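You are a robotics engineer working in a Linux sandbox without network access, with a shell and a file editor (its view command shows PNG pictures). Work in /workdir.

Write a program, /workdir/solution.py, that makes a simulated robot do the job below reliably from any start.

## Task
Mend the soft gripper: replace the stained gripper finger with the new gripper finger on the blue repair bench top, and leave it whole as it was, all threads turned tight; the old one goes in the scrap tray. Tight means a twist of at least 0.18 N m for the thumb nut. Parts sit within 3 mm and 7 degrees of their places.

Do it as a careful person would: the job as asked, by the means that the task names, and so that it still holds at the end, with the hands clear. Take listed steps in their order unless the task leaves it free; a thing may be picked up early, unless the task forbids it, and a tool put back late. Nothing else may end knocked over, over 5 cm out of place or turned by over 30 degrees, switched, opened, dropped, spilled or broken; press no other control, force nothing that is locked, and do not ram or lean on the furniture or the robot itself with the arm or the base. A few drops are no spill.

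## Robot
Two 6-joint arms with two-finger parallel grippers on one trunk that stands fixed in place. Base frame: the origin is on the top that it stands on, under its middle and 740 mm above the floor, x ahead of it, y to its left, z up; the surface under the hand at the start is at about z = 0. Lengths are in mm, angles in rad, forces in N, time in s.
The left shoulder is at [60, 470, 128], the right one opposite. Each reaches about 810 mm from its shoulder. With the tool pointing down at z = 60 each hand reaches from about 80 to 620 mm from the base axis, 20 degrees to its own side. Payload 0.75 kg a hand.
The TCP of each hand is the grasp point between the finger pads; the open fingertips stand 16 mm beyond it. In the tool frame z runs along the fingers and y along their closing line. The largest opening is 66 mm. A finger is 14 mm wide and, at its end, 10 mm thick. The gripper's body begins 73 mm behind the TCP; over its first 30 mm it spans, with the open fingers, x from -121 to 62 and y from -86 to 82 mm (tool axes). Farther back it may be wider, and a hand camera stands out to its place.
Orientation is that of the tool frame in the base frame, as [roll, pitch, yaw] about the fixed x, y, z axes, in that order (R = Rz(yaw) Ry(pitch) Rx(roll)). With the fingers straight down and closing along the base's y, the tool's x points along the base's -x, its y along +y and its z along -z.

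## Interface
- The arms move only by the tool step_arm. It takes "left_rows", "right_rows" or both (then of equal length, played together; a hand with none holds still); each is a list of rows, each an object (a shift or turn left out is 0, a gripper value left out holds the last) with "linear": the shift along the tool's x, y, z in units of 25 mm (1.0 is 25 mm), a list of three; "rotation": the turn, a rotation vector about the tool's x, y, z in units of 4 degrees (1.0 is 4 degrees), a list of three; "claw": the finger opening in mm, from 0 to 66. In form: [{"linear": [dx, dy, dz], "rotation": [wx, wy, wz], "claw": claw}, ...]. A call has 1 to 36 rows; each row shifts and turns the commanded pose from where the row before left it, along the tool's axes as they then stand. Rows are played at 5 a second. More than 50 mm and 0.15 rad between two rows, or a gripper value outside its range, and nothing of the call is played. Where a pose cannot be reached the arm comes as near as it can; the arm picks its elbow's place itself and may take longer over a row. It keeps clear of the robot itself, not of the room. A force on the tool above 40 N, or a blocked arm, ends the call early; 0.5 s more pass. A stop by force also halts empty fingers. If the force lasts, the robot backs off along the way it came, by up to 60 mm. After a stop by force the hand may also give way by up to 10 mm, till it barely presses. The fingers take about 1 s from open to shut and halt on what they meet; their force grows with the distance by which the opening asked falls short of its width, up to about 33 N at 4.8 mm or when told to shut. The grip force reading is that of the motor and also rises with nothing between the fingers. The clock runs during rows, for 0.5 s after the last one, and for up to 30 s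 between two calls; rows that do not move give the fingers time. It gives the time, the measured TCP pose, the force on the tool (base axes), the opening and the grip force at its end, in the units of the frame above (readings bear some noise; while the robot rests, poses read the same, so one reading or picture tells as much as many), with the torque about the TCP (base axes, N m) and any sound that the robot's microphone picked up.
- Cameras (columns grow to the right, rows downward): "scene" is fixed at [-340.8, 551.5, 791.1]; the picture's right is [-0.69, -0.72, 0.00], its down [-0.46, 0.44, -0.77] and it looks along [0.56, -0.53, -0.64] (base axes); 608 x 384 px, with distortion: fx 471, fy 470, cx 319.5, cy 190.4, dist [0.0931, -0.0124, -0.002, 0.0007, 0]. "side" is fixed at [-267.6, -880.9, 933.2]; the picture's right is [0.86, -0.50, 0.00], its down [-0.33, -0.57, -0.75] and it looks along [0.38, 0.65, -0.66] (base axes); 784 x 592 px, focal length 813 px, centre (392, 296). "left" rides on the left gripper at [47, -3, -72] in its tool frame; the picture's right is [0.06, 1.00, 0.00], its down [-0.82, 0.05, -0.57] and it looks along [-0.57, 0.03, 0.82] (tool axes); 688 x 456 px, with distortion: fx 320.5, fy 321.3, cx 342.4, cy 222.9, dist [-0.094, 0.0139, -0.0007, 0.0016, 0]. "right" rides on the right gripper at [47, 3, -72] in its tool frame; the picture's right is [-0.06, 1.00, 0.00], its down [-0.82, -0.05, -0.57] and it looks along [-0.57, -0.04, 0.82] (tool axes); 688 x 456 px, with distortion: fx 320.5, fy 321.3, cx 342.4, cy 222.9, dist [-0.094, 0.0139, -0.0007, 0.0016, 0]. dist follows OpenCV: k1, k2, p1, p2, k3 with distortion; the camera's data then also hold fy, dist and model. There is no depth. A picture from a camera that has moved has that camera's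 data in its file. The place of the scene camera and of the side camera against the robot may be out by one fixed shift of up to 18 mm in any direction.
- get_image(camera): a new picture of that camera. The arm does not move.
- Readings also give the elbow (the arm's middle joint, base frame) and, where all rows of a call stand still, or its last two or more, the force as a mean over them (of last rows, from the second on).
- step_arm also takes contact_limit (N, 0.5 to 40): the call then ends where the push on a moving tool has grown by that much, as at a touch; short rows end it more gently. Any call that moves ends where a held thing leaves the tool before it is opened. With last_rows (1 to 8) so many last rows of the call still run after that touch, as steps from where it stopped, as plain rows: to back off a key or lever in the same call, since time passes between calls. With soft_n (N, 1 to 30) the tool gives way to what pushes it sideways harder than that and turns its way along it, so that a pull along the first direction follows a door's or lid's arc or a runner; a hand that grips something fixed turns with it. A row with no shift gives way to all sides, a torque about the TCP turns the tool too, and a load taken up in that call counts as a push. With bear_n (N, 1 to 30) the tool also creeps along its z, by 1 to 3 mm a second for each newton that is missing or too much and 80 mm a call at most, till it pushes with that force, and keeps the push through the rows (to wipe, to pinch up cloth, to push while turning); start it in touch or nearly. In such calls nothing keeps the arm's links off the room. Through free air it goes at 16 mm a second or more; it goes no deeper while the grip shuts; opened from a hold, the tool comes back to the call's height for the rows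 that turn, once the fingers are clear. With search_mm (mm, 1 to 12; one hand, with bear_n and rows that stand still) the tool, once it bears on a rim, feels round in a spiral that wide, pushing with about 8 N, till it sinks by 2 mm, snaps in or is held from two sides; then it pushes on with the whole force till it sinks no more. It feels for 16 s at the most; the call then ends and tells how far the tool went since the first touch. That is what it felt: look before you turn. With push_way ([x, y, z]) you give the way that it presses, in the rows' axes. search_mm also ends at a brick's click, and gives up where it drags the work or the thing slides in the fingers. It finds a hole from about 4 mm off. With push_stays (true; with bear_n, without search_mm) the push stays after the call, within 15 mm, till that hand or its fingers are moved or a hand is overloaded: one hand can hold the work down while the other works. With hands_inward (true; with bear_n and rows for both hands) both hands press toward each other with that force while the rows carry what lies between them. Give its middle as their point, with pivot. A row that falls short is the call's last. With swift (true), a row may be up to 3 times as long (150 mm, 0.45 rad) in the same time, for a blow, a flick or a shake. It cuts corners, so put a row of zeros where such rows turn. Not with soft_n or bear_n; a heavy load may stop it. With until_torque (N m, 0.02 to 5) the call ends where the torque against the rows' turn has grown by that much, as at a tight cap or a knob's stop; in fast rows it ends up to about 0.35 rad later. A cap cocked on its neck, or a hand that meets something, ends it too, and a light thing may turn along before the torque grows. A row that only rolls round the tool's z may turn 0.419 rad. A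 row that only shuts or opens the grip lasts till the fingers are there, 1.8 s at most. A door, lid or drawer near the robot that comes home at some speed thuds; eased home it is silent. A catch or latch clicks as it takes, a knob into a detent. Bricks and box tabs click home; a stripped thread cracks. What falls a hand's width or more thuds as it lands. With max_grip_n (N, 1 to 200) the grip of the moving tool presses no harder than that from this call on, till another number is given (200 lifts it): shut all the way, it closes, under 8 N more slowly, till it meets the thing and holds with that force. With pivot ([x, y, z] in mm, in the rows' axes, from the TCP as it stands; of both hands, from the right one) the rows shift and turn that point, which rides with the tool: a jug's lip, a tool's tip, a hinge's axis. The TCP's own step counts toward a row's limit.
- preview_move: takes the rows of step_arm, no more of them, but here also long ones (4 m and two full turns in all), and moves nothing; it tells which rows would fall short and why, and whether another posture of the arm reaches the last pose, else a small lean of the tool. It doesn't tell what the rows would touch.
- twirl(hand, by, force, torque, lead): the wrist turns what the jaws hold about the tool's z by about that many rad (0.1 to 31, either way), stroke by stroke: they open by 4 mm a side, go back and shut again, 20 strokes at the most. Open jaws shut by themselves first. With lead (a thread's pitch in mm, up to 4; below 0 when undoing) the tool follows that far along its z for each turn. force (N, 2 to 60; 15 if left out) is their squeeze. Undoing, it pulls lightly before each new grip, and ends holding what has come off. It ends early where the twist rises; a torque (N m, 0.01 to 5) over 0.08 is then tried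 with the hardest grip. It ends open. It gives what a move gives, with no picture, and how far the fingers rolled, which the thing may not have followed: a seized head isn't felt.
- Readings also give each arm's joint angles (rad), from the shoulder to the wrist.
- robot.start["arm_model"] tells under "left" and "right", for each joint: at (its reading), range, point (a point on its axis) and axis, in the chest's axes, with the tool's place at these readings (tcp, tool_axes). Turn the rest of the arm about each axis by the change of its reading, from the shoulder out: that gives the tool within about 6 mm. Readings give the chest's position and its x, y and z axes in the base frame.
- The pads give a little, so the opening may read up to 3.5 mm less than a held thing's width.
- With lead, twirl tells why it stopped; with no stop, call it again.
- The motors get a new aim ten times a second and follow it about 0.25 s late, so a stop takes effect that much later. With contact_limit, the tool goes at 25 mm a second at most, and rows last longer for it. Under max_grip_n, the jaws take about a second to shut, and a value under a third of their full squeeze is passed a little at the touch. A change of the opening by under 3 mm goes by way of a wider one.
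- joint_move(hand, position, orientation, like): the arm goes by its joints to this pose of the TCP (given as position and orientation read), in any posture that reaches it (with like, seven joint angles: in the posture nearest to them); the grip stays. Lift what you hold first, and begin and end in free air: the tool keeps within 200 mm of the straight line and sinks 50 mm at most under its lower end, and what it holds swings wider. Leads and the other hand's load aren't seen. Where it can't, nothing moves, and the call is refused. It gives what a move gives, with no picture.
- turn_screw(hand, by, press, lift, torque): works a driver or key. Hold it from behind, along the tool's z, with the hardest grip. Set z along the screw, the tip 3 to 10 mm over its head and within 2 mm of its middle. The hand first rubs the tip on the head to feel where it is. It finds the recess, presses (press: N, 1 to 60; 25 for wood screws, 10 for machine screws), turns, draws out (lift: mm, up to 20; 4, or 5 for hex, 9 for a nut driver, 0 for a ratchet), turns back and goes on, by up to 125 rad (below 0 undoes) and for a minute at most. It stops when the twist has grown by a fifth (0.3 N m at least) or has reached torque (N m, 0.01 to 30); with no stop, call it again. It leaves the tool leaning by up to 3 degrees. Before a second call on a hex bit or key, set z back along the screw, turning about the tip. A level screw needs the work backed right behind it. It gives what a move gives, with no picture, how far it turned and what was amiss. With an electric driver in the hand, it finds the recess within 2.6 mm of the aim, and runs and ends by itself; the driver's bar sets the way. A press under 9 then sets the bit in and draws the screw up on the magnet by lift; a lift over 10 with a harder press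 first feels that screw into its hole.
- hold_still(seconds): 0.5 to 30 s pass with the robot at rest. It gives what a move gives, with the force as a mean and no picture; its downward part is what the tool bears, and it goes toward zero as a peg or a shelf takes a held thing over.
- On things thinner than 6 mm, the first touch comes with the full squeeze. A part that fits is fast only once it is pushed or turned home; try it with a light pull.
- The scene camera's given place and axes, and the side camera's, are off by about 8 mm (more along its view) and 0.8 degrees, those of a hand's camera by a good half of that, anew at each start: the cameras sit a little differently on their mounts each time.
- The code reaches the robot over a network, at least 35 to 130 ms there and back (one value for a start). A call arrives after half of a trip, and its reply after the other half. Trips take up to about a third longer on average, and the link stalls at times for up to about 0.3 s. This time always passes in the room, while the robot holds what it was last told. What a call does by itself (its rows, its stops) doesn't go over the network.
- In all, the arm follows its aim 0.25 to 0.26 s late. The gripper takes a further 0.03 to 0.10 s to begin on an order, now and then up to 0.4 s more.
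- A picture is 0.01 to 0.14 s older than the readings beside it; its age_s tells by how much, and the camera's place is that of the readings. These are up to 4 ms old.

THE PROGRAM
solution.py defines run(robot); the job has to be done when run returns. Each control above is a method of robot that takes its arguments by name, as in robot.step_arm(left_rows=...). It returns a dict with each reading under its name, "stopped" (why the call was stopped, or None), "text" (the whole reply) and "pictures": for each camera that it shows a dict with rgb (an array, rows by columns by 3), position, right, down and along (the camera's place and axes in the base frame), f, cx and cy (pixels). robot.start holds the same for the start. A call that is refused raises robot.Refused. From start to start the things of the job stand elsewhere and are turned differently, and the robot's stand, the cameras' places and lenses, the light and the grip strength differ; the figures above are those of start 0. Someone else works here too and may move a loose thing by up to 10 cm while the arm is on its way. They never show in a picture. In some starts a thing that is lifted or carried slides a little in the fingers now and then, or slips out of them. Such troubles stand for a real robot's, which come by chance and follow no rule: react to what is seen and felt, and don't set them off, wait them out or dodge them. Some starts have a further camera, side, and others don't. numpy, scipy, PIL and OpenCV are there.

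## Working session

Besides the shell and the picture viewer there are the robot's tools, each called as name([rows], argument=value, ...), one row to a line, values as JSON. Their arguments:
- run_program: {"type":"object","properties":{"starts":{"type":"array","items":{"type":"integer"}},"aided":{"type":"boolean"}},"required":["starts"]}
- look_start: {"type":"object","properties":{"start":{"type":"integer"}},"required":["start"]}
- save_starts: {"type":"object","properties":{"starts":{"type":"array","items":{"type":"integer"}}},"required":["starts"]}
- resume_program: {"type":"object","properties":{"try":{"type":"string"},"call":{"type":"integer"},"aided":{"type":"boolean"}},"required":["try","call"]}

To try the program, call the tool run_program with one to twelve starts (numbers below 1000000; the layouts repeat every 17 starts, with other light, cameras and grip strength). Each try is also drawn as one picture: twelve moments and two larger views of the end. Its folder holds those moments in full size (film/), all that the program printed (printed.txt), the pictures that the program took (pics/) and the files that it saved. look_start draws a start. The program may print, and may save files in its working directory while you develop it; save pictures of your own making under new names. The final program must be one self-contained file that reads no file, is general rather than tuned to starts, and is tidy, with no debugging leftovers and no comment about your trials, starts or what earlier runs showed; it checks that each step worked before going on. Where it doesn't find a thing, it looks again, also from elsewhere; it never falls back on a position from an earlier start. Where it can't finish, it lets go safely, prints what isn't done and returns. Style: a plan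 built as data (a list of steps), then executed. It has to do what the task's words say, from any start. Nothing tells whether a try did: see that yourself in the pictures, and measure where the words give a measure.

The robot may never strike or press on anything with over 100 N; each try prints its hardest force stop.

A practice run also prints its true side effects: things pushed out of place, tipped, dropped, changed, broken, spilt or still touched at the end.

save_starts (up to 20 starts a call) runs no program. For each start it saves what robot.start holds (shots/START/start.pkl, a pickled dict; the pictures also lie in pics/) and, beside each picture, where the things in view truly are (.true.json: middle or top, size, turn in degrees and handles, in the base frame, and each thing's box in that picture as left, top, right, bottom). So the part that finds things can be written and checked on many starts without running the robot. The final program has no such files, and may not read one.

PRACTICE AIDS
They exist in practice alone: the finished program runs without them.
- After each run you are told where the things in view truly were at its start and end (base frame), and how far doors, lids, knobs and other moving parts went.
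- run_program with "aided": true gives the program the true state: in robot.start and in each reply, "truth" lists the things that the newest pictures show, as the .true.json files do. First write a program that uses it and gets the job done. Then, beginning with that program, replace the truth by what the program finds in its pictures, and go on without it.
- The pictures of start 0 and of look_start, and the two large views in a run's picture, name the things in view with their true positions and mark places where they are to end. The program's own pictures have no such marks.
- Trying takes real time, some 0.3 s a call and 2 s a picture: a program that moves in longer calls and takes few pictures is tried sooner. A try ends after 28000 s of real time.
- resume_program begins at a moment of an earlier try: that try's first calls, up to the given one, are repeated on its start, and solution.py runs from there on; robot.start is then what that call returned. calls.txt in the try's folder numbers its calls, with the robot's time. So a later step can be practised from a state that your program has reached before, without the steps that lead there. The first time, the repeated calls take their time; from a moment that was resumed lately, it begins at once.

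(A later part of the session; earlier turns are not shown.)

```bash
cd /workdir && cat src/60_job.py
```

```text
# ------------------------------------------------------------------------------------------------ the job

VIEW_HEIGHT = 220.0
REST = dict(left=(190, 310, VIEW_HEIGHT), right=(250, -290, VIEW_HEIGHT))
SURVEY = dict(left=[(110, 230), (260, 220), (30, 280), (200, 60), (220, 380), (200, -80)],
              right=[(130, -250), (280, -200), (200, -40), (30, -230), (340, -60), (280, -360), (200, 110)])
TIGHT = 0.18


class Job:
    def __init__(self, robot):
        self.robot = robot
        self.hands = {side: Hand(robot, side) for side in ("left", "right")}
        self.base = None  # the pose of the soft gripper
        self.side = -1  # of the stained finger
        self.things = things_for(self.side)
        self.stack = ["old", "collar", "nut"]  # what is on the stud

    # ---- knowing where things are

    @property
    def stud(self):
        return self.base @ Pose(p=[0, self.side * STUD_OFFSET, 0])

    def is_on_stud(self, thing):
        return any(self.things[key] is thing for key in self.stack)

    def key_of(self, thing):
        return next(key for key in self.things if self.things[key] is thing)

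    def fitted_parts(self):
        """The parts on the soft gripper, each with its pose in the soft gripper's frame."""
        seats = {key: Pose(p=[0, self.side * STUD_OFFSET, thing.seat]) for key, thing in self.things.items()}
        return ([(self.things[key], seats[key]) for key in self.stack]
                + [(self.things[key], MIRROR @ seats[key]) for key in ("new", "collar", "nut")])

    def gripper_shape(self):
        return sum((thing.shape.at(seat) for thing, seat in self.fitted_parts()), BASE_SHAPE)

    def obstacles(self, but):
        loose = [t for t in self.things.values() if t is not but and t.place and not t.hold and not self.is_on_stud(t)]
        return sum((t.shape.at(t.place) for t in loose), self.gripper_shape().at(self.base))

    def sight(self, hand):
        """Takes a picture, and corrects the hand's pose by the soft gripper in it."""
        picture = hand.look()
        for spread in ([0.7] * 3 + [2.5] * 3, [3, 3, 4, 9, 9, 9]):
            match = picture.fit(self.gripper_shape(), hand.camera.inverse @ self.base,
                                hand.camera.inverse @ level(hand.pose.p), spread, hand.own_mask(picture))
            if match.good(0.6, 70):
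                hand.correct(self.base @ match.pose.inverse @ hand.mount.inverse)
                return picture
        raise Trouble("the soft gripper is not seen")

    def locate(self, hand, picture, thing, guess, spread):
        """The pose of a thing near a guess, or None if the picture does not show it there."""
        spread = np.array(spread, float) * [1, 1, not thing.is_round, 1, 1, 1]
        mask = hand.jaws_mask(picture, 1) if thing is hand.load else hand.own_mask(picture)
        eye = hand.camera.inverse
        match = picture.fit(thing.shape, eye @ guess, eye @ Pose(guess.R, guess(thing.middle)), spread, mask)
        covered = picture.cover(thing.shape.at(match.pose), 0) & ~mask
        if match.good(0.45, 30) and covered.any() and picture.coloured(thing.colour)[covered].mean() > 0.25:
            return hand.camera @ match.pose
        return None

    def view(self, hand, spot):
        """Goes to where the camera has a free view of a spot on the bench."""
        nearest = 70 if abs(spot[1]) < 150 else -40
        hand.travel(downward([np.clip(spot[0] - 60, nearest, 290), spot[1], VIEW_HEIGHT]))
        return hand.look()

    def outlines(self, hand, picture, thing):
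        """The outlines, in the base frame, of what has the thing's colour and is neither fitted nor printed."""
        twins = sum((t.shape.at(seat) for t, seat in self.fitted_parts() if t.colour == thing.colour), Shape())
        mask = hand.own_mask(picture) | picture.cover(twins.at(hand.camera.inverse @ self.base), 10)
        for pixels, on_white in picture.patches(thing.colour, mask):
            outline = picture.cast(pixels, hand.camera, 0.75 * thing.size[2])
            middle = outline.mean(0)
            on_gripper = BASE_SHAPE.at(self.base).clearance(middle) < 30
            if (on_gripper or not on_white) and norm(middle - hand.shoulder) < 680 and middle[0] > -80:
                yield outline

    def find(self, hand, thing):
        """Looks for a loose thing: where it was, where its colour shows, then all over the hand's side."""
        spots = ([thing.place(thing.middle)[:2]] if thing.place else []) + SURVEY[hand.side]
        followed = []
        while spots:
            picture = self.view(hand, spots.pop(0))
            for outline in sorted(self.outlines(hand, picture, thing), key=len, reverse=True)[:4]:
                for guess in thing.guesses(outline):
                    place = self.locate(hand, picture, thing, guess, [1, 1, 4, 7, 7, 3])
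                    if place:
                        thing.place = place
                        return
                middle = outline.mean(0)[:2]
                if len(followed) < 8 and all(norm(middle - spot) > 25 for spot in followed):
                    followed.append(middle)
                    spots.insert(0, middle)
        raise Trouble(f"the {thing.name} is not found")

    def recognise_gripper(self, hand, picture):
        """Fits the soft gripper to each pair of brass nuts; the stained finger tells its side."""
        mask = hand.own_mask(picture)
        nuts = [picture.cast(pixels, hand.camera, 76).mean(0) for pixels, _ in picture.patches("brass", mask)]
        eye = hand.camera.inverse
        for a, b in permutations(nuts, 2):
            if abs(norm(a - b) - 2 * STUD_OFFSET) < 15:
                guess = level([*(a + b)[:2] / 2, 0], heading(a - b) - 90)
                match = picture.fit(self.gripper_shape(), eye @ guess, eye @ guess.raised(76), [3, 3, 3, 4, 4, 8], mask)
                if match.good(0.62, 200):
                    green = [picture.coloured("green")[picture.cover(FINGER_SHAPE.at(
                        match.pose @ Pose(p=[0, side * STUD_OFFSET, 30])), 0)].sum() for side in (-1, 1)]
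                    self.side = -1 if green[0] < green[1] else 1
                    self.things = things_for(self.side)
                    return match.pose
        return None

    # ---- handling

    def tool_for(self, thing, pose):
        return pose @ thing.hold.inverse

    def check_hold(self, hand, picture=None):
        """Makes sure that the load is still held and, from a picture, how."""
        thing = hand.load
        if not hand.grips(thing.width):
            raise Trouble(f"the {thing.name} has slipped out")
        if picture:
            for spread in ([0.5, 1.5, 1, 2, 0.5, 2], [2, 8, 2, 5, 1, 5]):
                place = self.locate(hand, picture, thing, hand.pose @ thing.hold, spread)
                if place:
                    thing.hold = hand.pose.inverse @ place
                    return
            raise Trouble(f"the {thing.name} is not seen in the hand")

    def choose_grasp(self, hand, thing):
        """The tool's pose in the thing's frame, turned so that the wrist allows it and the jaws have room."""
        obstacles = self.obstacles(thing)

        def cost(yaw):
            tool = thing.place @ downward(thing.grip, yaw)
            jaws = tool([(x, side * (thing.width / 2 + 16), 14) for x in (-7, 7) for side in (-1, 1)])
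            cramped = max(0, 5 - obstacles.clearance(jaws))
            return 1000 * (abs(hand.twist(tool)) > hand.TWIST) + 30 * cramped + abs(yaw) / 10

        if thing.is_round:
            thing.place = level(thing.place.p)
            thing.place = level(thing.place.p, min(range(-180, 180, 15), key=cost))
            return downward(thing.grip)
        return downward(thing.grip, min((0, 180), key=cost))

    def take(self, hand, thing):
        """Picks a thing up from wherever it is, unless the hand has it already."""
        if hand.load is thing:
            return
        on_stud = self.is_on_stud(thing)
        if on_stud:
            thing.place, grasp = self.stud.raised(thing.seat), downward(thing.grip)
        else:
            self.find(hand, thing)
            grasp = self.choose_grasp(hand, thing)
        hand.set_jaws(thing.width + 20)
        hand.travel((thing.place @ grasp).raised(55))
        picture = self.sight(hand) if on_stud else hand.look()
        place = self.locate(hand, picture, thing, thing.place, [1, 1, 3, 5, 5, 3])
        if not place:
            raise Trouble(f"the {thing.name} is no longer where it was")
        if not on_stud:
            thing.place = level(place.p, place.yaw) if thing.is_round else place
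        tool = thing.place @ grasp
        hand.go(tool.raised(32), 3, 8, 8)
        hand.go(tool.raised(17), 1.5, 4, 8)
        hand.lower(tool)
        if not hand.is_at(tool, 4, 4):
            raise Trouble(f"the jaws do not get round the {thing.name}")
        hand.set_jaws(0)
        if not hand.grips(thing.width):
            raise Trouble(f"the jaws missed the {thing.name}")
        self.lift(hand, thing, grasp.inverse)

    def lift(self, hand, thing, hold):
        hand.load, thing.hold = thing, hold
        if self.is_on_stud(thing):
            self.stack.pop()
        hand.rise(115)
        self.check_hold(hand, hand.look())

    def let_go(self, hand):
        thing = hand.load
        hand.set_jaws(thing.width + 14)
        thing.place, thing.hold, hand.load = hand.pose @ thing.hold, None, None

    def put_down(self, hand, pose):
        """Sets the load down at this pose, lets go of it and rises."""
        tool = self.tool_for(hand.load, pose)
        hand.travel(tool.raised(35))
        self.check_hold(hand)
        hand.go(tool.raised(15), 4, 5, 8)
        hand.lower(tool.raised(-1.5))
        if hand.pose.p[2] > tool.p[2] + 6:
            raise Trouble(f"something is in the way of the {hand.load.name}")
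        self.let_go(hand)
        hand.rise()

    def free_place(self, hand, thing):
        """A clear place on the bench beside the soft gripper, on the hand's side."""
        obstacles, sign = self.obstacles(thing), np.sign(hand.shoulder[1])
        spots = [self.base.p + [x, sign * y, 0] for y in (165, 215) for x in (90, 155, 25, -40)]
        room = [min(obstacles.clearance(spot + [0, 0, 5]), thing.size[0] / 2 + 35) for spot in spots]
        return level(spots[np.argmax(room)]) @ Pose(p=np.multiply(thing.middle, [-1, -1, 0]))

    def lower_onto_stud(self, hand, yaw):
        """Lines the load up over the stud and lets it down till the stud has entered its hole."""
        thing = hand.load

        def over(height):
            return self.tool_for(thing, level(self.stud.p, yaw).raised(STUD_TOP + height))

        if norm((hand.pose.p - self.stud.p)[:2]) > 200:
            way = (hand.pose.p - self.stud.p)[:2]
            hand.travel(hand.twisted([*self.stud.p[:2] + 120 * way / norm(way), hand.SAFE_HEIGHT], hand.twist(hand.pose)))
        hand.travel(over(40))
        for height in (26, 14):
            self.check_hold(hand, self.sight(hand))
            hand.go(over(height), 1.5, 6, 8)
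        self.check_hold(hand, self.sight(hand))
        hand.go(over(5), 0.7, 4, 8)
        hand.bear(6, [{}] * 3, search_mm=3)
        self.check_hold(hand)
        reached = self.stud.inverse(hand.pose(thing.hold.p))
        if norm(reached[:2]) > 2.5 or reached[2] > STUD_TOP - 1.2:
            raise Trouble(f"the {thing.name} did not go onto the stud")

    def see_on_stud(self, hand, thing):
        """Looks at the stud from above; gives the thing's pose in the stud's frame, or None."""
        picture = self.sight(hand)
        place = self.locate(hand, picture, thing, level(self.stud.p, self.base.yaw).raised(thing.seat + 2),
                            [0.7, 0.7, 3, 1, 1, 4])
        return self.stud.inverse @ place if place else None

    def regrip_nut(self, hand, height, twist, grip=200):
        """Opens the jaws, rolls the wrist back, and grips the nut, whose underside is at that height."""
        nut = self.things["nut"]
        tool = hand.twisted(self.stud.raised(height)(nut.grip), twist)
        hand.set_jaws(nut.width + 12)
        hand.roll(hand.twist(hand.pose) - twist)
        hand.go(tool, 2, 2.5, 8)
        hand.set_jaws(0, grip)
        if not hand.grips(nut.width):
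            raise Trouble("the jaws missed the thumb nut")

    def reach_for_nut(self, hand, twist):
        """Brings the open jaws down round the nut on the stud; gives the height of its underside."""
        nut = self.things["nut"]
        hand.set_jaws(nut.width + 20)
        hand.travel(hand.twisted(self.stud.p + [0, 0, hand.SAFE_HEIGHT], twist))
        seen = self.see_on_stud(hand, nut)
        if not seen:
            raise Trouble("the thumb nut is not seen on the stud")
        tool = hand.twisted(self.stud.raised(seen.p[2])(nut.grip), twist)
        hand.go(tool.raised(18), 1.5, 4, 8)
        hand.lower(tool)
        return seen.p[2]

    def comes_off(self, hand):
        """Pulls lightly at what the jaws hold; tells whether it rises."""
        height = hand.pose.p[2]
        hand.bear(-4, [{}] * 3)
        return hand.pose.p[2] > height + 4

    # ---- steps

    def calibrate(self, hand):
        if not hand.calibrate(Picture(self.robot.start["pictures"][hand.side])):
            hand.set_jaws(hand.OPEN)
            if not any(hand.calibrate(self.view(hand, spot)) for spot in SURVEY[hand.side][:2]):
                raise Trouble("the jaws are not recognised in the picture")

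    def withdraw(self, hand):
        hand.travel(downward(REST[hand.side]))

    def find_gripper(self, hand):
        for spot in ((220, -20), (220, 90), (220, -140), (320, 0), (140, -60)):
            found = self.recognise_gripper(hand, self.view(hand, spot))
            if found:
                break
        else:
            raise Trouble("the soft gripper is not found")
        seen = hand.camera @ found
        self.base = level([*seen.p[:2], 0], seen.yaw)
        hand.correct(self.base @ found.inverse @ hand.mount.inverse)
        first_read, first_true = hand.reading.p, hand.pose.p
        hand.travel(downward(self.base.p + [-30, np.sign(hand.shoulder[1]) * 170, VIEW_HEIGHT]))
        self.sight(hand)
        # The way that the hand went between the two pictures tells how the soft gripper is truly turned.
        in_base = self.base.inverse @ hand.pose
        askew = heading(hand.reading.p - first_read) - heading(hand.pose.p - first_true)
        self.base = level(self.base.p, self.base.yaw + askew)
        hand.correct(self.base @ in_base)

    def take_bearings(self, hand):
        hand.travel(downward(self.base.p + [0, 0, 180]))
        self.sight(hand)

    def unscrew(self, hand, nut):
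        height = self.reach_for_nut(hand, -hand.TWIST)
        for _ in range(14):
            self.regrip_nut(hand, height, -hand.TWIST)
            if not hand.roll(-2 * hand.TWIST, PITCH):
                raise Trouble("the thumb nut does not turn")
            height = min(height + 2 * hand.TWIST / 360 * PITCH, STUD_TOP - 2)
            if height > STUD_TOP - 4 and self.comes_off(hand):
                return self.lift(hand, nut, downward(nut.grip).inverse)
        raise Trouble("the thumb nut does not come off")

    def set_aside(self, hand, thing):
        self.take(hand, thing)
        self.put_down(hand, self.free_place(hand, thing))

    def scrap(self, hand, finger):
        tray = self.things["tray"]
        self.take(hand, finger)
        self.find(hand, tray)
        yaw = wrapped(2 * tray.place.yaw) / 2
        self.put_down(hand, level([*tray.place.p[:2], 4], yaw) @ Pose(p=np.multiply(finger.middle, [-1, -1, 0])))
        place = self.locate(hand, self.view(hand, tray.place.p), finger, finger.place, [2, 2, 5, 8, 8, 4])
        if not place or (abs(tray.place.inverse(place(finger.middle))) > [30, 45, 22]).any():
            raise Trouble("the stained finger is not in the tray")

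    def fit(self, hand, thing):
        self.take(hand, thing)
        self.lower_onto_stud(hand, self.base.yaw)
        seated = self.tool_for(thing, self.stud.raised(thing.seat))
        hand.lower(seated.raised(-2))
        if hand.pose.p[2] > seated.p[2] + 2:
            hand.bear(10, [{"rotation": [0, 0, w]} for w in (0, 0.5, 0.5, -0.5, -0.5, -0.5, -0.5, 0.5, 0.5, 0)])
        if hand.pose.p[2] > seated.p[2] + 3:
            raise Trouble(f"the {thing.name} does not go home")
        self.let_go(hand)
        self.stack.append(self.key_of(thing))
        hand.rise()
        seen = self.see_on_stud(hand, thing)
        if not seen or norm(seen.p - [0, 0, thing.seat]) > 2.5 or abs(seen.yaw) > 6:
            raise Trouble(f"the {thing.name} does not sit in its place")

    def start_thread(self, hand, nut):
        self.take(hand, nut)
        self.lower_onto_stud(hand, hand.bearing(self.stud.p) + hand.TWIST)
        hand.bear(4, [{"rotation": [0, 0, 2 * hand.TWIST / 16 / 4]}] * 16, until_torque=0.15)
        if self.comes_off(hand):
            raise Trouble("the thread did not take")
        self.let_go(hand)
        self.stack.append("nut")
        hand.rise()

    def tighten(self, hand, nut):
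        height = self.reach_for_nut(hand, hand.TWIST)
        for _ in range(14):
            self.regrip_nut(hand, height, hand.TWIST, 12)
            if not hand.roll(2 * hand.TWIST, PITCH, until_torque=0.1):
                break
            height = max(height - 2 * hand.TWIST / 360 * PITCH, nut.seat)
        self.regrip_nut(hand, nut.seat, hand.TWIST)
        if hand.roll(100, PITCH, 3, until_torque=1.4 * TIGHT):
            raise Trouble("the thumb nut does not get tight")
        hand.set_jaws(nut.width + 20)
        hand.rise()
        seen = self.see_on_stud(hand, nut)
        if not seen or abs(seen.p[2] - nut.seat) > 1.5:
            raise Trouble("the thumb nut is not down on the collar")

    # ---- mishaps

    def recover(self, hand):
        """After a failed try: notes a lost load, frees the jaws and rises."""
        thing = hand.load
        if thing and not hand.grips(thing.width):
            thing.place, thing.hold, hand.load = hand.pose @ thing.hold, None, None
        if not hand.load:
            hand.set_jaws(max(hand.opening + 12, 46))
        hand.rise()

    def give_up(self, hand):
        """Sets down what the hand holds, and gets out of the way."""
        if hand.load:
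            self.put_down(hand, self.free_place(hand, hand.load))
        self.withdraw(hand)
```

```bash
cd /workdir && cat src/70_plan.py trace.py build.sh dev.py
```

```text
# ------------------------------------------------------------------------------------------------ the plan

class Step(NamedTuple):
    what: str
    action: Callable
    hand: str
    thing: str = None
    tries: int = 3


PLAN = [
    Step("find how the left camera sits", Job.calibrate, "left"),
    Step("find how the right camera sits", Job.calibrate, "right"),
    Step("move the left hand out of the way", Job.withdraw, "left"),
    Step("find the soft gripper", Job.find_gripper, "right"),
    Step("find the scrap tray", Job.find, "right", "tray"),
    Step("unscrew the thumb nut", Job.unscrew, "right", "nut"),
    Step("set the thumb nut aside", Job.set_aside, "right", "nut", 6),
    Step("set the collar aside", Job.set_aside, "right", "collar", 6),
    Step("put the stained finger in the scrap tray", Job.scrap, "right", "old", 6),
    Step("move the right hand out of the way", Job.withdraw, "right"),
    Step("find where the left hand truly is", Job.take_bearings, "left"),
    Step("fit the new finger", Job.fit, "left", "new", 10),
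    Step("move the left hand clear", Job.withdraw, "left"),
    Step("put the collar back", Job.fit, "right", "collar", 10),
    Step("start the thumb nut on its thread", Job.start_thread, "right", "nut", 10),
    Step("turn the thumb nut tight", Job.tighten, "right", "nut"),
    Step("move the right hand clear", Job.withdraw, "right"),
]


def attempt(job, action, *arguments):
    """Runs an action; tells whether it worked, and prints why not."""
    try:
        action(job, *arguments)
        return True
    except (Trouble, job.robot.Refused) as trouble:
        print(f"  {trouble}")
        return False


def carry_out(job, step):
    print(step.what)
    hand = job.hands[step.hand]
    arguments = [hand, job.things[step.thing]] if step.thing else [hand]
    for _ in range(step.tries):
        if attempt(job, step.action, *arguments):
            return True
        attempt(job, Job.recover, hand)
    attempt(job, Job.give_up, hand)
    return False


def run(robot):
    job = Job(robot)
    for number, step in enumerate(PLAN):
        if not carry_out(job, step):
            print("Not done: " + "; ".join(left.what for left in PLAN[number:]))
            return
    print("Done: the new finger is fitted, its thumb nut is tight, and the stained finger lies in the scrap tray.")


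# ======== development only
import pickle as _pk, sys as _sys, types as _ty, io as _io
np.set_printoptions(precision=1, suppress=True, linewidth=250)
_M=_ty.ModuleType('sol'); _sys.modules['sol']=_M
for _c in (Pose,Shape,Thing,Hand,Job): _c.__module__='sol'; setattr(_M,_c.__name__,_c)
class _Log:
    def __init__(s,r): s._r=r; s.start=r.start; s.Refused=r.Refused; s.L=[('start','',{},r.start)]; s.n=0; s.t=r.start['time_s']; s.truth=None
    def __getattr__(s,name):
        def f(**k):
            r=getattr(s._r,name)(**k); s.n+=1; s.t=r.get('time_s',s.t)
            if name=='get_image': s.truth=r.get('truth')
            s.L.append((name,s.n,k,r))
            if r.get('stopped'): print('      STOP',s.n,r['stopped'])
            x=[l for l in r['text'].split('\n') if l and not l.startswith(('left_','right_','chest','time_s','left joints','right joints','stopped in',' taken'))]
            if x and name!='get_image': print('      TEXT',x)
            return r
        return f
    def save(s): _pk.dump(s.L,open('log.pkl','wb'))
def _P(*a): print('   ',_R.n,f'{_R.t:.0f}s',*a)
def _wrap(cls,name,after):
    f=getattr(cls,name)
    def g(*a,**k):
        r=f(*a,**k); after(r,*a,**k); return r
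    setattr(cls,name,g)
def _st(h):
    s=f"F{h.read('force')} Tz{h.read('torque')[2]:.2f} w{h.opening}/{float(h.read('grip_force')):.0f}"
    if h.load and _J.base: w=_J.stud.inverse@h.pose@h.load.hold; s+=f' load@stud{w.p}' if norm(w.p[:2])<20 else ''
    return s
_wrap(Hand,'shift',lambda r,h,g,stride=40,**o:_P('shift' if not o else 'lower',h.side[0],g.p,'gap',g.p-h.pose.p,turn_of(g.R@h.pose.R.T),_st(h)))
_wrap(Hand,'bear',lambda r,h,f,rows,**o:_P('bear',f,len(rows),o,h.pose.p,_st(h)))
_wrap(Hand,'roll',lambda r,h,d,*a,**o:_P('roll',round(d),o,h.pose.p,'twist',round(h.twist(h.pose)),_st(h)))
_wrap(Hand,'set_jaws',lambda r,h,w,*a:_P('jaws',w,h.pose.p,_st(h)))
_FITS=[]
_wrap(Picture,'fit',lambda r,*a,**k:_FITS.append(f'{r.share:.2f}/{r.count}'))
def _fits():
    s=' '.join(_FITS); _FITS.clear(); return s
def _true(th,near):
    nm={'thumb nut':'thumb nut','collar':'clamp collar','stained finger':'stained gripper finger','new finger':'gripper finger','scrap tray':'scrap tray'}[th.name]
    T=[t for t in _R.truth or [] if t['name']==nm and not(t['centre'][2]>35 and abs(t['centre'][1]-_GOOD[0])<3 and abs(t['centre'][0]-160)<25)]
    return ' true '+str([(t['centre'],t['yaw']+90,t['tilt']) for t in T]) if T else ''
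_GOOD=[38]
_wrap(Job,'sight',lambda r,j,h:_P('sight',_fits(),turn_of(h.error.R),h.error.p))
_wrap(Job,'locate',lambda r,j,h,p,t,g,s:_P('locate',t.name,_fits(),*((r(t.middle),round(r.yaw,1),'tilt',np.degrees(r.R[:2,2]),*(('hold',(h.pose.inverse@r).p,np.degrees((h.pose.inverse@r).R[:2,2])) if t is h.load else ())) if r else ('NONE',g(t.middle))),_true(t,g)))
_wrap(Job,'recognise_gripper',lambda r,j,h,p:_P('gripper',_fits(),j.side))
_co=carry_out
def _save(job,name):
    b=_io.BytesIO(); p=_pk.Pickler(b); p.persistent_id=lambda o:'r' if o is _R else None; p.dump((job,_R.n)); open(name,'wb').write(b.getvalue())
def _load(path):
    u=_pk.Unpickler(open('/workdir/runs/'+path,'rb')); u.persistent_load=lambda i:_R; job,_R.n=u.load(); return job
def carry_out(job,step):
    k=PLAN.index(step); _save(job,f'step{k}.pkl'); print(f'== step {k} call {_R.n} t={_R.t:.0f} ',end='')
    r=_co(job,step)
    if step.action.__name__=='find_gripper' and r: print('    base',job.base.p,job.base.yaw); _GOOD[0]=38 if job.base.p[1]<25 else 88
    return r
_run=run
_ji=Job.__init__
def _init(s,r):
    global _J; _J=s; _ji(s,r)
Job.__init__=_init
RESUME=None; UNTIL=99; EXPERIMENT=None
def run(robot):
    global _R,_J
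    _R=_Log(robot)
    try:
        if RESUME:
            _J=_load(f'{RESUME[0]}/step{RESUME[1]}.pkl'); _GOOD[0]=38 if _J.base.p[1]<25 else 88
            if EXPERIMENT: return EXPERIMENT(_J)
            for step in PLAN[RESUME[1]:UNTIL]:
                if not carry_out(_J,step): print('Not done'); return
        else: _run(_R)
    finally: _R.save()
#!/bin/bash
# build.sh -> final program;  build.sh trace.py [x.py] -> with development tracing
cd /workdir; cat src/*.py "$@" > solution.py; python3 -c "import ast;ast.parse(open('solution.py').read())"
import glob,pickle,time
src=''.join(open(f).read() for f in sorted(glob.glob('/workdir/src/*.py')))
exec(compile(src,'src','exec'))
np.set_printoptions(precision=2, suppress=True, linewidth=200)
def load(run):
    d=glob.glob(f'/workdir/runs/{run}'+('' if run.endswith('/') else '*'))[0]
    L=pickle.load(open(d+'/log.pkl','rb')); out=[]; last=None
    for n,tag,k,r in L:
        if 'left_position' in r: last=r
        if n=='get_image':
            c=Picture(r['pictures'][k['camera']]); c.name=k['camera']; c.read=last; c.tag=tag; c.truth=r.get('truth'); out.append(c)
    return L,out
def overlay(c,shape,pose,mask=None,k=2,im=None,col=(255,0,255)):
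    if im is None:
        im=c.rgb.copy()
        if mask is not None: im[mask]=im[mask]*.7+[40,0,0]
        im=cv2.resize(im.astype(np.uint8),None,fx=k,fy=k,interpolation=cv2.INTER_CUBIC)
    P=shape.edges[:,:3]; P=P[~shape.hides(P,pose.inverse.p)]; uv=c.project(pose(P)); uv=uv[c.inside(uv,mask)]
    for u in uv: cv2.circle(im,tuple(np.round(((u+.5)*k-.5)*8).astype(int)),7,col,-1,cv2.LINE_AA,3)
    return im
def sheet(ims,cols,name='/workdir/v/a.png'):
    ims=[np.uint8(i) for i in ims]; ims=ims+[ims[0]*0]*(-len(ims)%cols)
    cv2.imwrite(name,np.vstack([np.hstack(ims[i:i+cols]) for i in range(0,len(ims),cols)])[...,::-1])
```

run_program(starts=[0,1,2,3,4,7,9,10,12,13,15,16], aided=true)

```text
start 0: the program ran to its end; ended at 166 s after 80 calls; force stops 0; side effects: none; picture: runs/011_start0/film.png
truly, at the start (base frame, mm): gripper finger middle [139.0, 37.0, 40.0], turned 90.0 degrees; gripper finger middle [216.0, 254.0, 10.0], turned 141.0 degrees; clamp collar middle [182.0, 38.0, 57.0], turned -90.0 degrees; clamp collar middle [182.0, -38.0, 57.0], turned -90.0 degrees; thumb nut middle [182.0, 38.0, 72.0], turned -90.0 degrees; thumb nut middle [182.0, -38.0, 72.0], turned -90.0 degrees; stained gripper finger middle [138.0, -37.0, 40.0], turned -90.0 degrees; grip scrap top [120.0, -280.0, 4.0], turned -90.0 degrees; scrap tray middle [120.0, -280.0, 15.0], turned -90.0 degrees; leaflet middle [486.0, 320.0, 133.0], turned -84.0 degrees
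truly, at the end (base frame, mm): gripper finger middle [139.0, 37.0, 40.0], turned 90.0 degrees; gripper finger middle [216.0, 254.0, 10.0], turned 141.0 degrees; clamp collar middle [182.0, 38.0, 57.0], turned -90.0 degrees; clamp collar middle [182.0, -38.0, 57.0], turned -90.0 degrees; thumb nut middle [182.0, 38.0, 72.0], turned -90.0 degrees; thumb nut middle [164.0, -92.0, 16.0], turned -52.0 degrees; stained gripper finger middle [138.0, -37.0, 40.0], turned -90.0 degrees; grip scrap top [120.0, -280.0, 4.0], turned -90.0 degrees; scrap tray middle [120.0, -280.0, 15.0], turned -90.0 degrees; leaflet middle [486.0, 320.0, 133.0], turned -84.0 degrees
{} [195.4 -45.5  97.1] F[-0.8 -1.3 -2. ] Tz0.02 w24.8/33
    60 128s jaws 38 [195.1 -45.2  97.8] F[-0.8 -2.  -1.4] Tz0.02 w37.7/0
    61 132s roll 320 {} [195.1 -43.3  98.5] twist -160 F[-0.3  1.7 -0.5] Tz0.04 w37.7/0
    62 133s shift r [193.9 -47.   90. ] gap [-0.4 -2.  -1.2] [-0.2  0.  -0.3] F[1.9 5.7 0. ] Tz-0.05 w37.7/0
    63 134s shift r [193.9 -47.   90. ] gap [ 0.2 -0.6 -1.1] [-0.3  0.1 -0. ] F[ 2.3  4.8 -0.3] Tz0.03 w37.7/0
    64 136s jaws 0 [193.6 -46.6  91.2] F[2.2 5.7 0.5] Tz-0.01 w24.8/33
    65 139s roll -320 {} [194.5 -47.3  91.5] twist 160 F[ 1.8  5.7 -0.4] Tz0.00 w24.8/33
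    66 141s bear -4 3 {} [193.4 -49.2  94. ] F[ 0.   2.3 -3. ] Tz0.04 w24.8/33
    67 142s jaws 38 [193.  -49.4  95. ] F[ 0.2  0.7 -1.5] Tz0.00 w37.8/0
    68 146s roll 320 {} [191.9 -49.6  96.5] twist -160 F[-1.1 -1.  -2. ] Tz0.00 w37.8/0
    69 147s shift r [193.9 -47.   90. ] gap [ 1.3 -0.4 -7.6] [-0.7  0.1 -0.4] F[-1.2 -4.  -0.5] Tz-0.01 w37.8/0
    70 148s shift r [193.9 -47.   90. ] gap [-0.7 -0.3  0.8] [0.2 0.1 0.3] F[-1.5 -0.6  0.9] Tz-0.01 w37.8/0
    71 150s jaws 0 [194.  -46.9  87.9] F[-1.6 -3.3  4.4] Tz0.02 w4.5/34
  the jaws missed the thumb nut
    72 152s jaws 46 [194.  -47.   87.9] F[ 0.1  0.5 -0.3] Tz0.02 w46.3/0
    73 154s shift r [194. -47. 130.] gap [0.3 1.1 4.8] [ 0.7 -0.2  0.1] F[ 0.4  0.6 -3. ] Tz0.04 w46.3/0
    74 155s jaws 46 [193.7 -47.9 125.7] F[ 0.1  0.9 -2.3] Tz-0.01 w46.3/0
    75 155s sight 0.65/307 [ 2.1  0.8 -0.3] [ 5.6 -6.   1.1]
    75 155s locate thumb nut 0.64/65 NONE [193.9 -47.   74. ]  true [([164.0, -92.0, 16.0], 38.0, 0)]
  the thumb nut is not seen on the stud
    76 158s jaws 58.3 [192.3 -47.1 127.3] F[-0.1  1.7 -2.1] Tz-0.01 w58.3/0
    77 159s jaws 46 [192.3 -46.9 127.7] F[ 0.7  0.8 -1. ] Tz0.02 w46.4/0
    78 159s sight 0.66/308 [ 2.2  0.7 -0.3] [ 5.  -6.3  1.4]
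    78 159s locate thumb nut 0.64/65 NONE [193.9 -47.   74. ]  true [([164.0, -92.0, 16.0], 38.0, 0)]
  the thumb nut is not seen on the stud
    79 162s jaws 58.4 [191.6 -47.  128.6] F[ 0.   2.5 -1.3] Tz0.00 w58.5/0
    80 166s shift r [ 250. -290.  220.] gap [-2.1 -0.2 -4.7] [-1.8  0.  -0.1] F[1.7 1.8 1.3] Tz0.01 w58.5/0
Not done: unscrew the thumb nut; set the thumb nut aside; set the collar aside; put the stained finger in the scrap tray; move the right hand out of the way; find where the left hand truly is; fit the new finger; move the left hand clear; put the collar back; start the thumb nut on its thread; turn the thumb nut tight; move the right hand clear

start 1: the program ran to its end; ended at 151 s after 76 calls; force stops 0; side effects: none; picture: runs/011_start1/film.png
truly, at the start (base frame, mm): gripper finger middle [139.0, 37.0, 40.0], turned 90.0 degrees; gripper finger middle [171.0, 170.0, 10.0], turned 66.0 degrees; clamp collar middle [182.0, 38.0, 57.0], turned -90.0 degrees; clamp collar middle [182.0, -38.0, 57.0], turned -90.0 degrees; thumb nut middle [182.0, 38.0, 72.0], turned -90.0 degrees; thumb nut middle [182.0, -38.0, 72.0], turned -90.0 degrees; stained gripper finger middle [138.0, -37.0, 40.0], turned -90.0 degrees; grip scrap top [120.0, -280.0, 4.0], turned -90.0 degrees; scrap tray middle [120.0, -280.0, 15.0], turned -90.0 degrees; leaflet middle [486.0, 252.0, 133.0], turned -83.0 degrees
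truly, at the end (base frame, mm): gripper finger middle [139.0, 37.0, 40.0], turned 90.0 degrees; gripper finger middle [171.0, 170.0, 10.0], turned 66.0 degrees; clamp collar middle [182.0, 38.0, 57.0], turned -90.0 degrees; clamp collar middle [182.0, -38.0, 57.0], turned -90.0 degrees; thumb nut middle [182.0, 38.0, 72.0], turned -90.0 degrees; thumb nut middle [126.0, -143.0, 8.0], turned 15.0 degrees; stained gripper finger middle [138.0, -37.0, 40.0], turned -90.0 degrees; grip scrap top [120.0, -280.0, 4.0], turned -90.0 degrees; scrap tray middle [120.0, -280.0, 15.0], turned -90.0 degrees; leaflet middle [486.0, 252.0, 133.0], turned -83.0 degrees
s shift r [195.  -42.7  90. ] gap [-0.   0.4  2.9] [ 0.3 -0.2 -0.1] F[1.8 5.8 0. ] Tz-0.03 w37.8/0
    57 118s shift r [195.  -42.7  90. ] gap [-0.5  0.3 -1.8] [-0.2  0.2  0.3] F[ 2.1  3.6 -0.5] Tz0.02 w37.8/0
    58 119s jaws 0 [195.6 -42.9  92.1] F[1.5 3.9 0.3] Tz0.02 w24.7/32
    59 123s roll -320 {} [195.2 -43.   93.2] twist 159 F[0.9 4.1 0.3] Tz-0.03 w24.7/32
    60 124s bear -4 3 {} [194.8 -44.4  96.5] F[ 0.1  1.1 -3.2] Tz-0.02 w24.7/32
    61 125s jaws 38 [194.9 -44.3  98.7] F[ 0.1 -0.1 -1.9] Tz0.02 w38.3/0
    62 129s roll 320 {} [195.1 -43.8 100.4] twist -160 F[ 0.   1.3 -0.8] Tz0.01 w38.3/0
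    63 130s shift r [195.  -42.7  90. ] gap [ -0.9  -1.8 -10.2] [-1.1  0.3  0.1] F[-0.6  1.3  1.6] Tz0.02 w38.3/0
    64 132s shift r [195.  -42.7  90. ] gap [-0.4 -0.4  2.6] [ 0.3 -0.  -0.3] F[0.  0.8 1.2] Tz0.00 w38.3/0
    65 133s shift r [195.  -42.7  90. ] gap [-0.   0.8  2.8] [ 0.6 -0.1 -0.3] F[ 1.3  3.5 -0.9] Tz0.02 w38.3/0
    66 134s shift r [195.  -42.7  90. ] gap [-0.3 -0.1 -1.8] [-0.3  0.1 -0.1] F[ 1.3  2.6 -0.9] Tz0.01 w38.3/0
    67 136s jaws 0 [195.4 -42.6  92. ] F[ 1.3  4.6 -1.2] Tz-0.03 w0.0/22
  the jaws missed the thumb nut
    68 138s jaws 46 [195.4 -42.7  92.5] F[ 1.8  3.8 -0.3] Tz0.03 w46.3/0
    69 140s shift r [195.4 -42.7 130. ] gap [ 0.4  1.1 -0.7] [ 0.  -0.   0.1] F[ 1.5  3.2 -0.6] Tz0.00 w46.3/0
    70 141s jaws 46 [195.  -43.7 131. ] F[ 0.7  3.  -0.8] Tz0.01 w46.3/0
    71 141s sight 0.69/304 [1.5 2.1 0.5] [ 9.2 -4.6  0.9]
    71 141s locate thumb nut 0.66/65 NONE [195.  -42.7  74. ]  true [([126.0, -143.0, 8.0], 105.0, 180)]
  the thumb nut is not seen on the stud
    72 143s jaws 58.3 [194.9 -43.3 132.1] F[ 0.4  1.4 -1.8] Tz-0.01 w58.5/0
    73 144s jaws 46 [194.9 -43.1 132.5] F[ 0.   0.6 -1. ] Tz0.03 w46.3/0
    74 144s sight 0.69/304 [1.6 2.  0.5] [ 9.2 -4.7  0.8]
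    74 144s locate thumb nut 0.63/65 NONE [195.  -42.7  74. ]  true [([126.0, -143.0, 8.0], 105.0, 180)]
  the thumb nut is not seen on the stud
    75 146s jaws 58.3 [195.1 -43.1 133. ] F[-0.2  1.9  0.1] Tz0.03 w58.6/0
    76 151s shift r [ 250. -290.  220.] gap [-2.3 -0.8  0.9] [-1.5 -0.3  0.3] F[1.3 2.  0.4] Tz-0.04 w58.6/0
Not done: unscrew the thumb nut; set the thumb nut aside; set the collar aside; put the stained finger in the scrap tray; move the right hand out of the way; find where the left hand truly is; fit the new finger; move the left hand clear; put the collar back; start the thumb nut on its thread; turn the thumb nut tight; move the right hand clear

start 2: the program ran to its end; ended at 139 s after 69 calls; force stops 0; side effects: none; picture: runs/011_start2/film.png
truly, at the start (base frame, mm): gripper finger middle [139.0, 37.0, 40.0], turned 90.0 degrees; gripper finger middle [291.0, 162.0, 10.0], turned 77.0 degrees; clamp collar middle [182.0, 38.0, 57.0], turned -90.0 degrees; clamp collar middle [182.0, -38.0, 57.0], turned -90.0 degrees; thumb nut middle [182.0, 38.0, 72.0], turned -90.0 degrees; thumb nut middle [182.0, -38.0, 72.0], turned -90.0 degrees; stained gripper finger middle [138.0, -37.0, 40.0], turned -90.0 degrees; grip scrap top [120.0, -280.0, 4.0], turned -90.0 degrees; scrap tray middle [120.0, -280.0, 15.0], turned -90.0 degrees; leaflet middle [485.0, 359.0, 133.0], turned -91.0 degrees
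truly, at the end (base frame, mm): gripper finger middle [139.0, 37.0, 40.0], turned 90.0 degrees; gripper finger middle [291.0, 162.0, 10.0], turned 77.0 degrees; clamp collar middle [182.0, 38.0, 57.0], turned -90.0 degrees; clamp collar middle [182.0, -38.0, 57.0], turned -92.0 degrees; thumb nut middle [182.0, 38.0, 72.0], turned -90.0 degrees; thumb nut middle [109.0, 58.0, 13.0], turned -89.0 degrees; stained gripper finger middle [138.0, -35.0, 40.0], turned -92.0 degrees; grip scrap top [120.0, -280.0, 4.0], turned -90.0 degrees; scrap tray middle [120.0, -280.0, 15.0], turned -90.0 degrees; leaflet middle [485.0, 359.0, 133.0], turned -91.0 degrees
[-0.6  0.   0.1] F[0.9 0.4 1.2] Tz-0.03 w38.6/0
    45 94s shift r [159.5 -38.8  89.4] gap [-0.6  0.5  2.4] [ 0.3 -0.1  0.1] F[-1.  -3.5 -0.2] Tz-0.02 w38.6/0
    46 96s jaws 0 [160.2 -39.3  87. ] F[-0.8 -2.9  0.3] Tz-0.05 w24.5/34
    47 100s roll -320 {} [160.4 -39.4  87.5] twist 160 F[-0.7 -3.3  0.4] Tz-0.07 w24.6/32
    48 101s bear -4 3 {} [160.2 -39.3  89.9] F[-0.3 -2.  -1.5] Tz-0.02 w24.6/33
    49 102s jaws 38 [160.9 -38.7  91.6] F[-1.6 -3.6 -0.2] Tz-0.02 w38.8/0
    50 106s roll 320 {} [162.9 -38.9  91.7] twist -160 F[-0.2  0.7  0. ] Tz0.03 w38.8/0
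    51 107s shift r [159.5 -38.8  90. ] gap [-2.1 -1.   0.1] [ 0.1  0.1 -0.2] F[ 2.3  5.1 -0.6] Tz0.08 w38.8/0
    52 108s shift r [159.5 -38.8  90. ] gap [-0.7 -0.2  0.1] [-0.  -0.   0.2] F[2.2 5.1 0. ] Tz-0.03 w38.8/0
    53 109s jaws 0 [159.8 -39.   89.7] F[2.7 4.9 0.2] Tz0.07 w24.7/33
    54 113s roll -320 {} [159.9 -39.2  91. ] twist 159 F[2.4 4.9 0.3] Tz0.01 w24.7/33
    55 114s bear -4 3 {} [158.9 -41.6  93.9] F[ 0.6  1.3 -3.7] Tz-0.02 w24.7/33
    56 115s jaws 38 [158.8 -41.7  95.3] F[ 0.4  0.4 -1.4] Tz0.00 w37.7/0
    57 119s roll 320 {} [157.7 -40.7  98.1] twist -159 F[-0.7  0.  -2.6] Tz0.02 w37.7/0
    58 120s shift r [159.5 -38.8  90. ] gap [ 0.5 -1.1 -8.5] [-0.8  0.  -0.3] F[-0.9 -1.3  0.5] Tz0.00 w37.7/0
    59 121s shift r [159.5 -38.8  90. ] gap [-0.4 -0.2  0.9] [-0.   0.2 -0.2] F[0.4 0.1 1. ] Tz-0.01 w37.7/0
    60 123s jaws 0 [160.2 -38.6  88.6] F[0.8 0.2 6.4] Tz0.01 w4.4/33
  the jaws missed the thumb nut
    61 125s jaws 46 [159.5 -40.1  85.9] F[-0.6 -1.1  0.5] Tz0.05 w46.1/0
    62 127s shift r [159.5 -40.1 130. ] gap [0.9 0.4 4.2] [ 0.8 -0.2  0.3] F[-0.2  0.5 -1.9] Tz0.00 w46.1/0
    63 128s jaws 46 [158.6 -40.4 126.2] F[ 0.5  1.2 -3.1] Tz0.03 w46.1/0
  the soft gripper is not seen
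    65 130s jaws 58.1 [158.7 -39.9 127.2] F[ 0.3  2.5 -1.6] Tz-0.01 w58.0/0
    66 132s jaws 46 [158.7 -39.8 127.6] F[ 0.4  2.4 -0.4] Tz-0.02 w46.3/0
  the soft gripper is not seen
    68 134s jaws 58.3 [158.9 -39.4 128.3] F[ 1.2  2.8 -0.1] Tz-0.02 w58.1/0
    69 139s shift r [ 250. -290.  220.] gap [-0.4  0.  -0.3] [-1.6 -0.1 -0.5] F[2.2 2.5 2. ] Tz-0.02 w58.1/0
Not done: unscrew the thumb nut; set the thumb nut aside; set the collar aside; put the stained finger in the scrap tray; move the right hand out of the way; find where the left hand truly is; fit the new finger; move the left hand clear; put the collar back; start the thumb nut on its thread; turn the thumb nut tight; move the right hand clear

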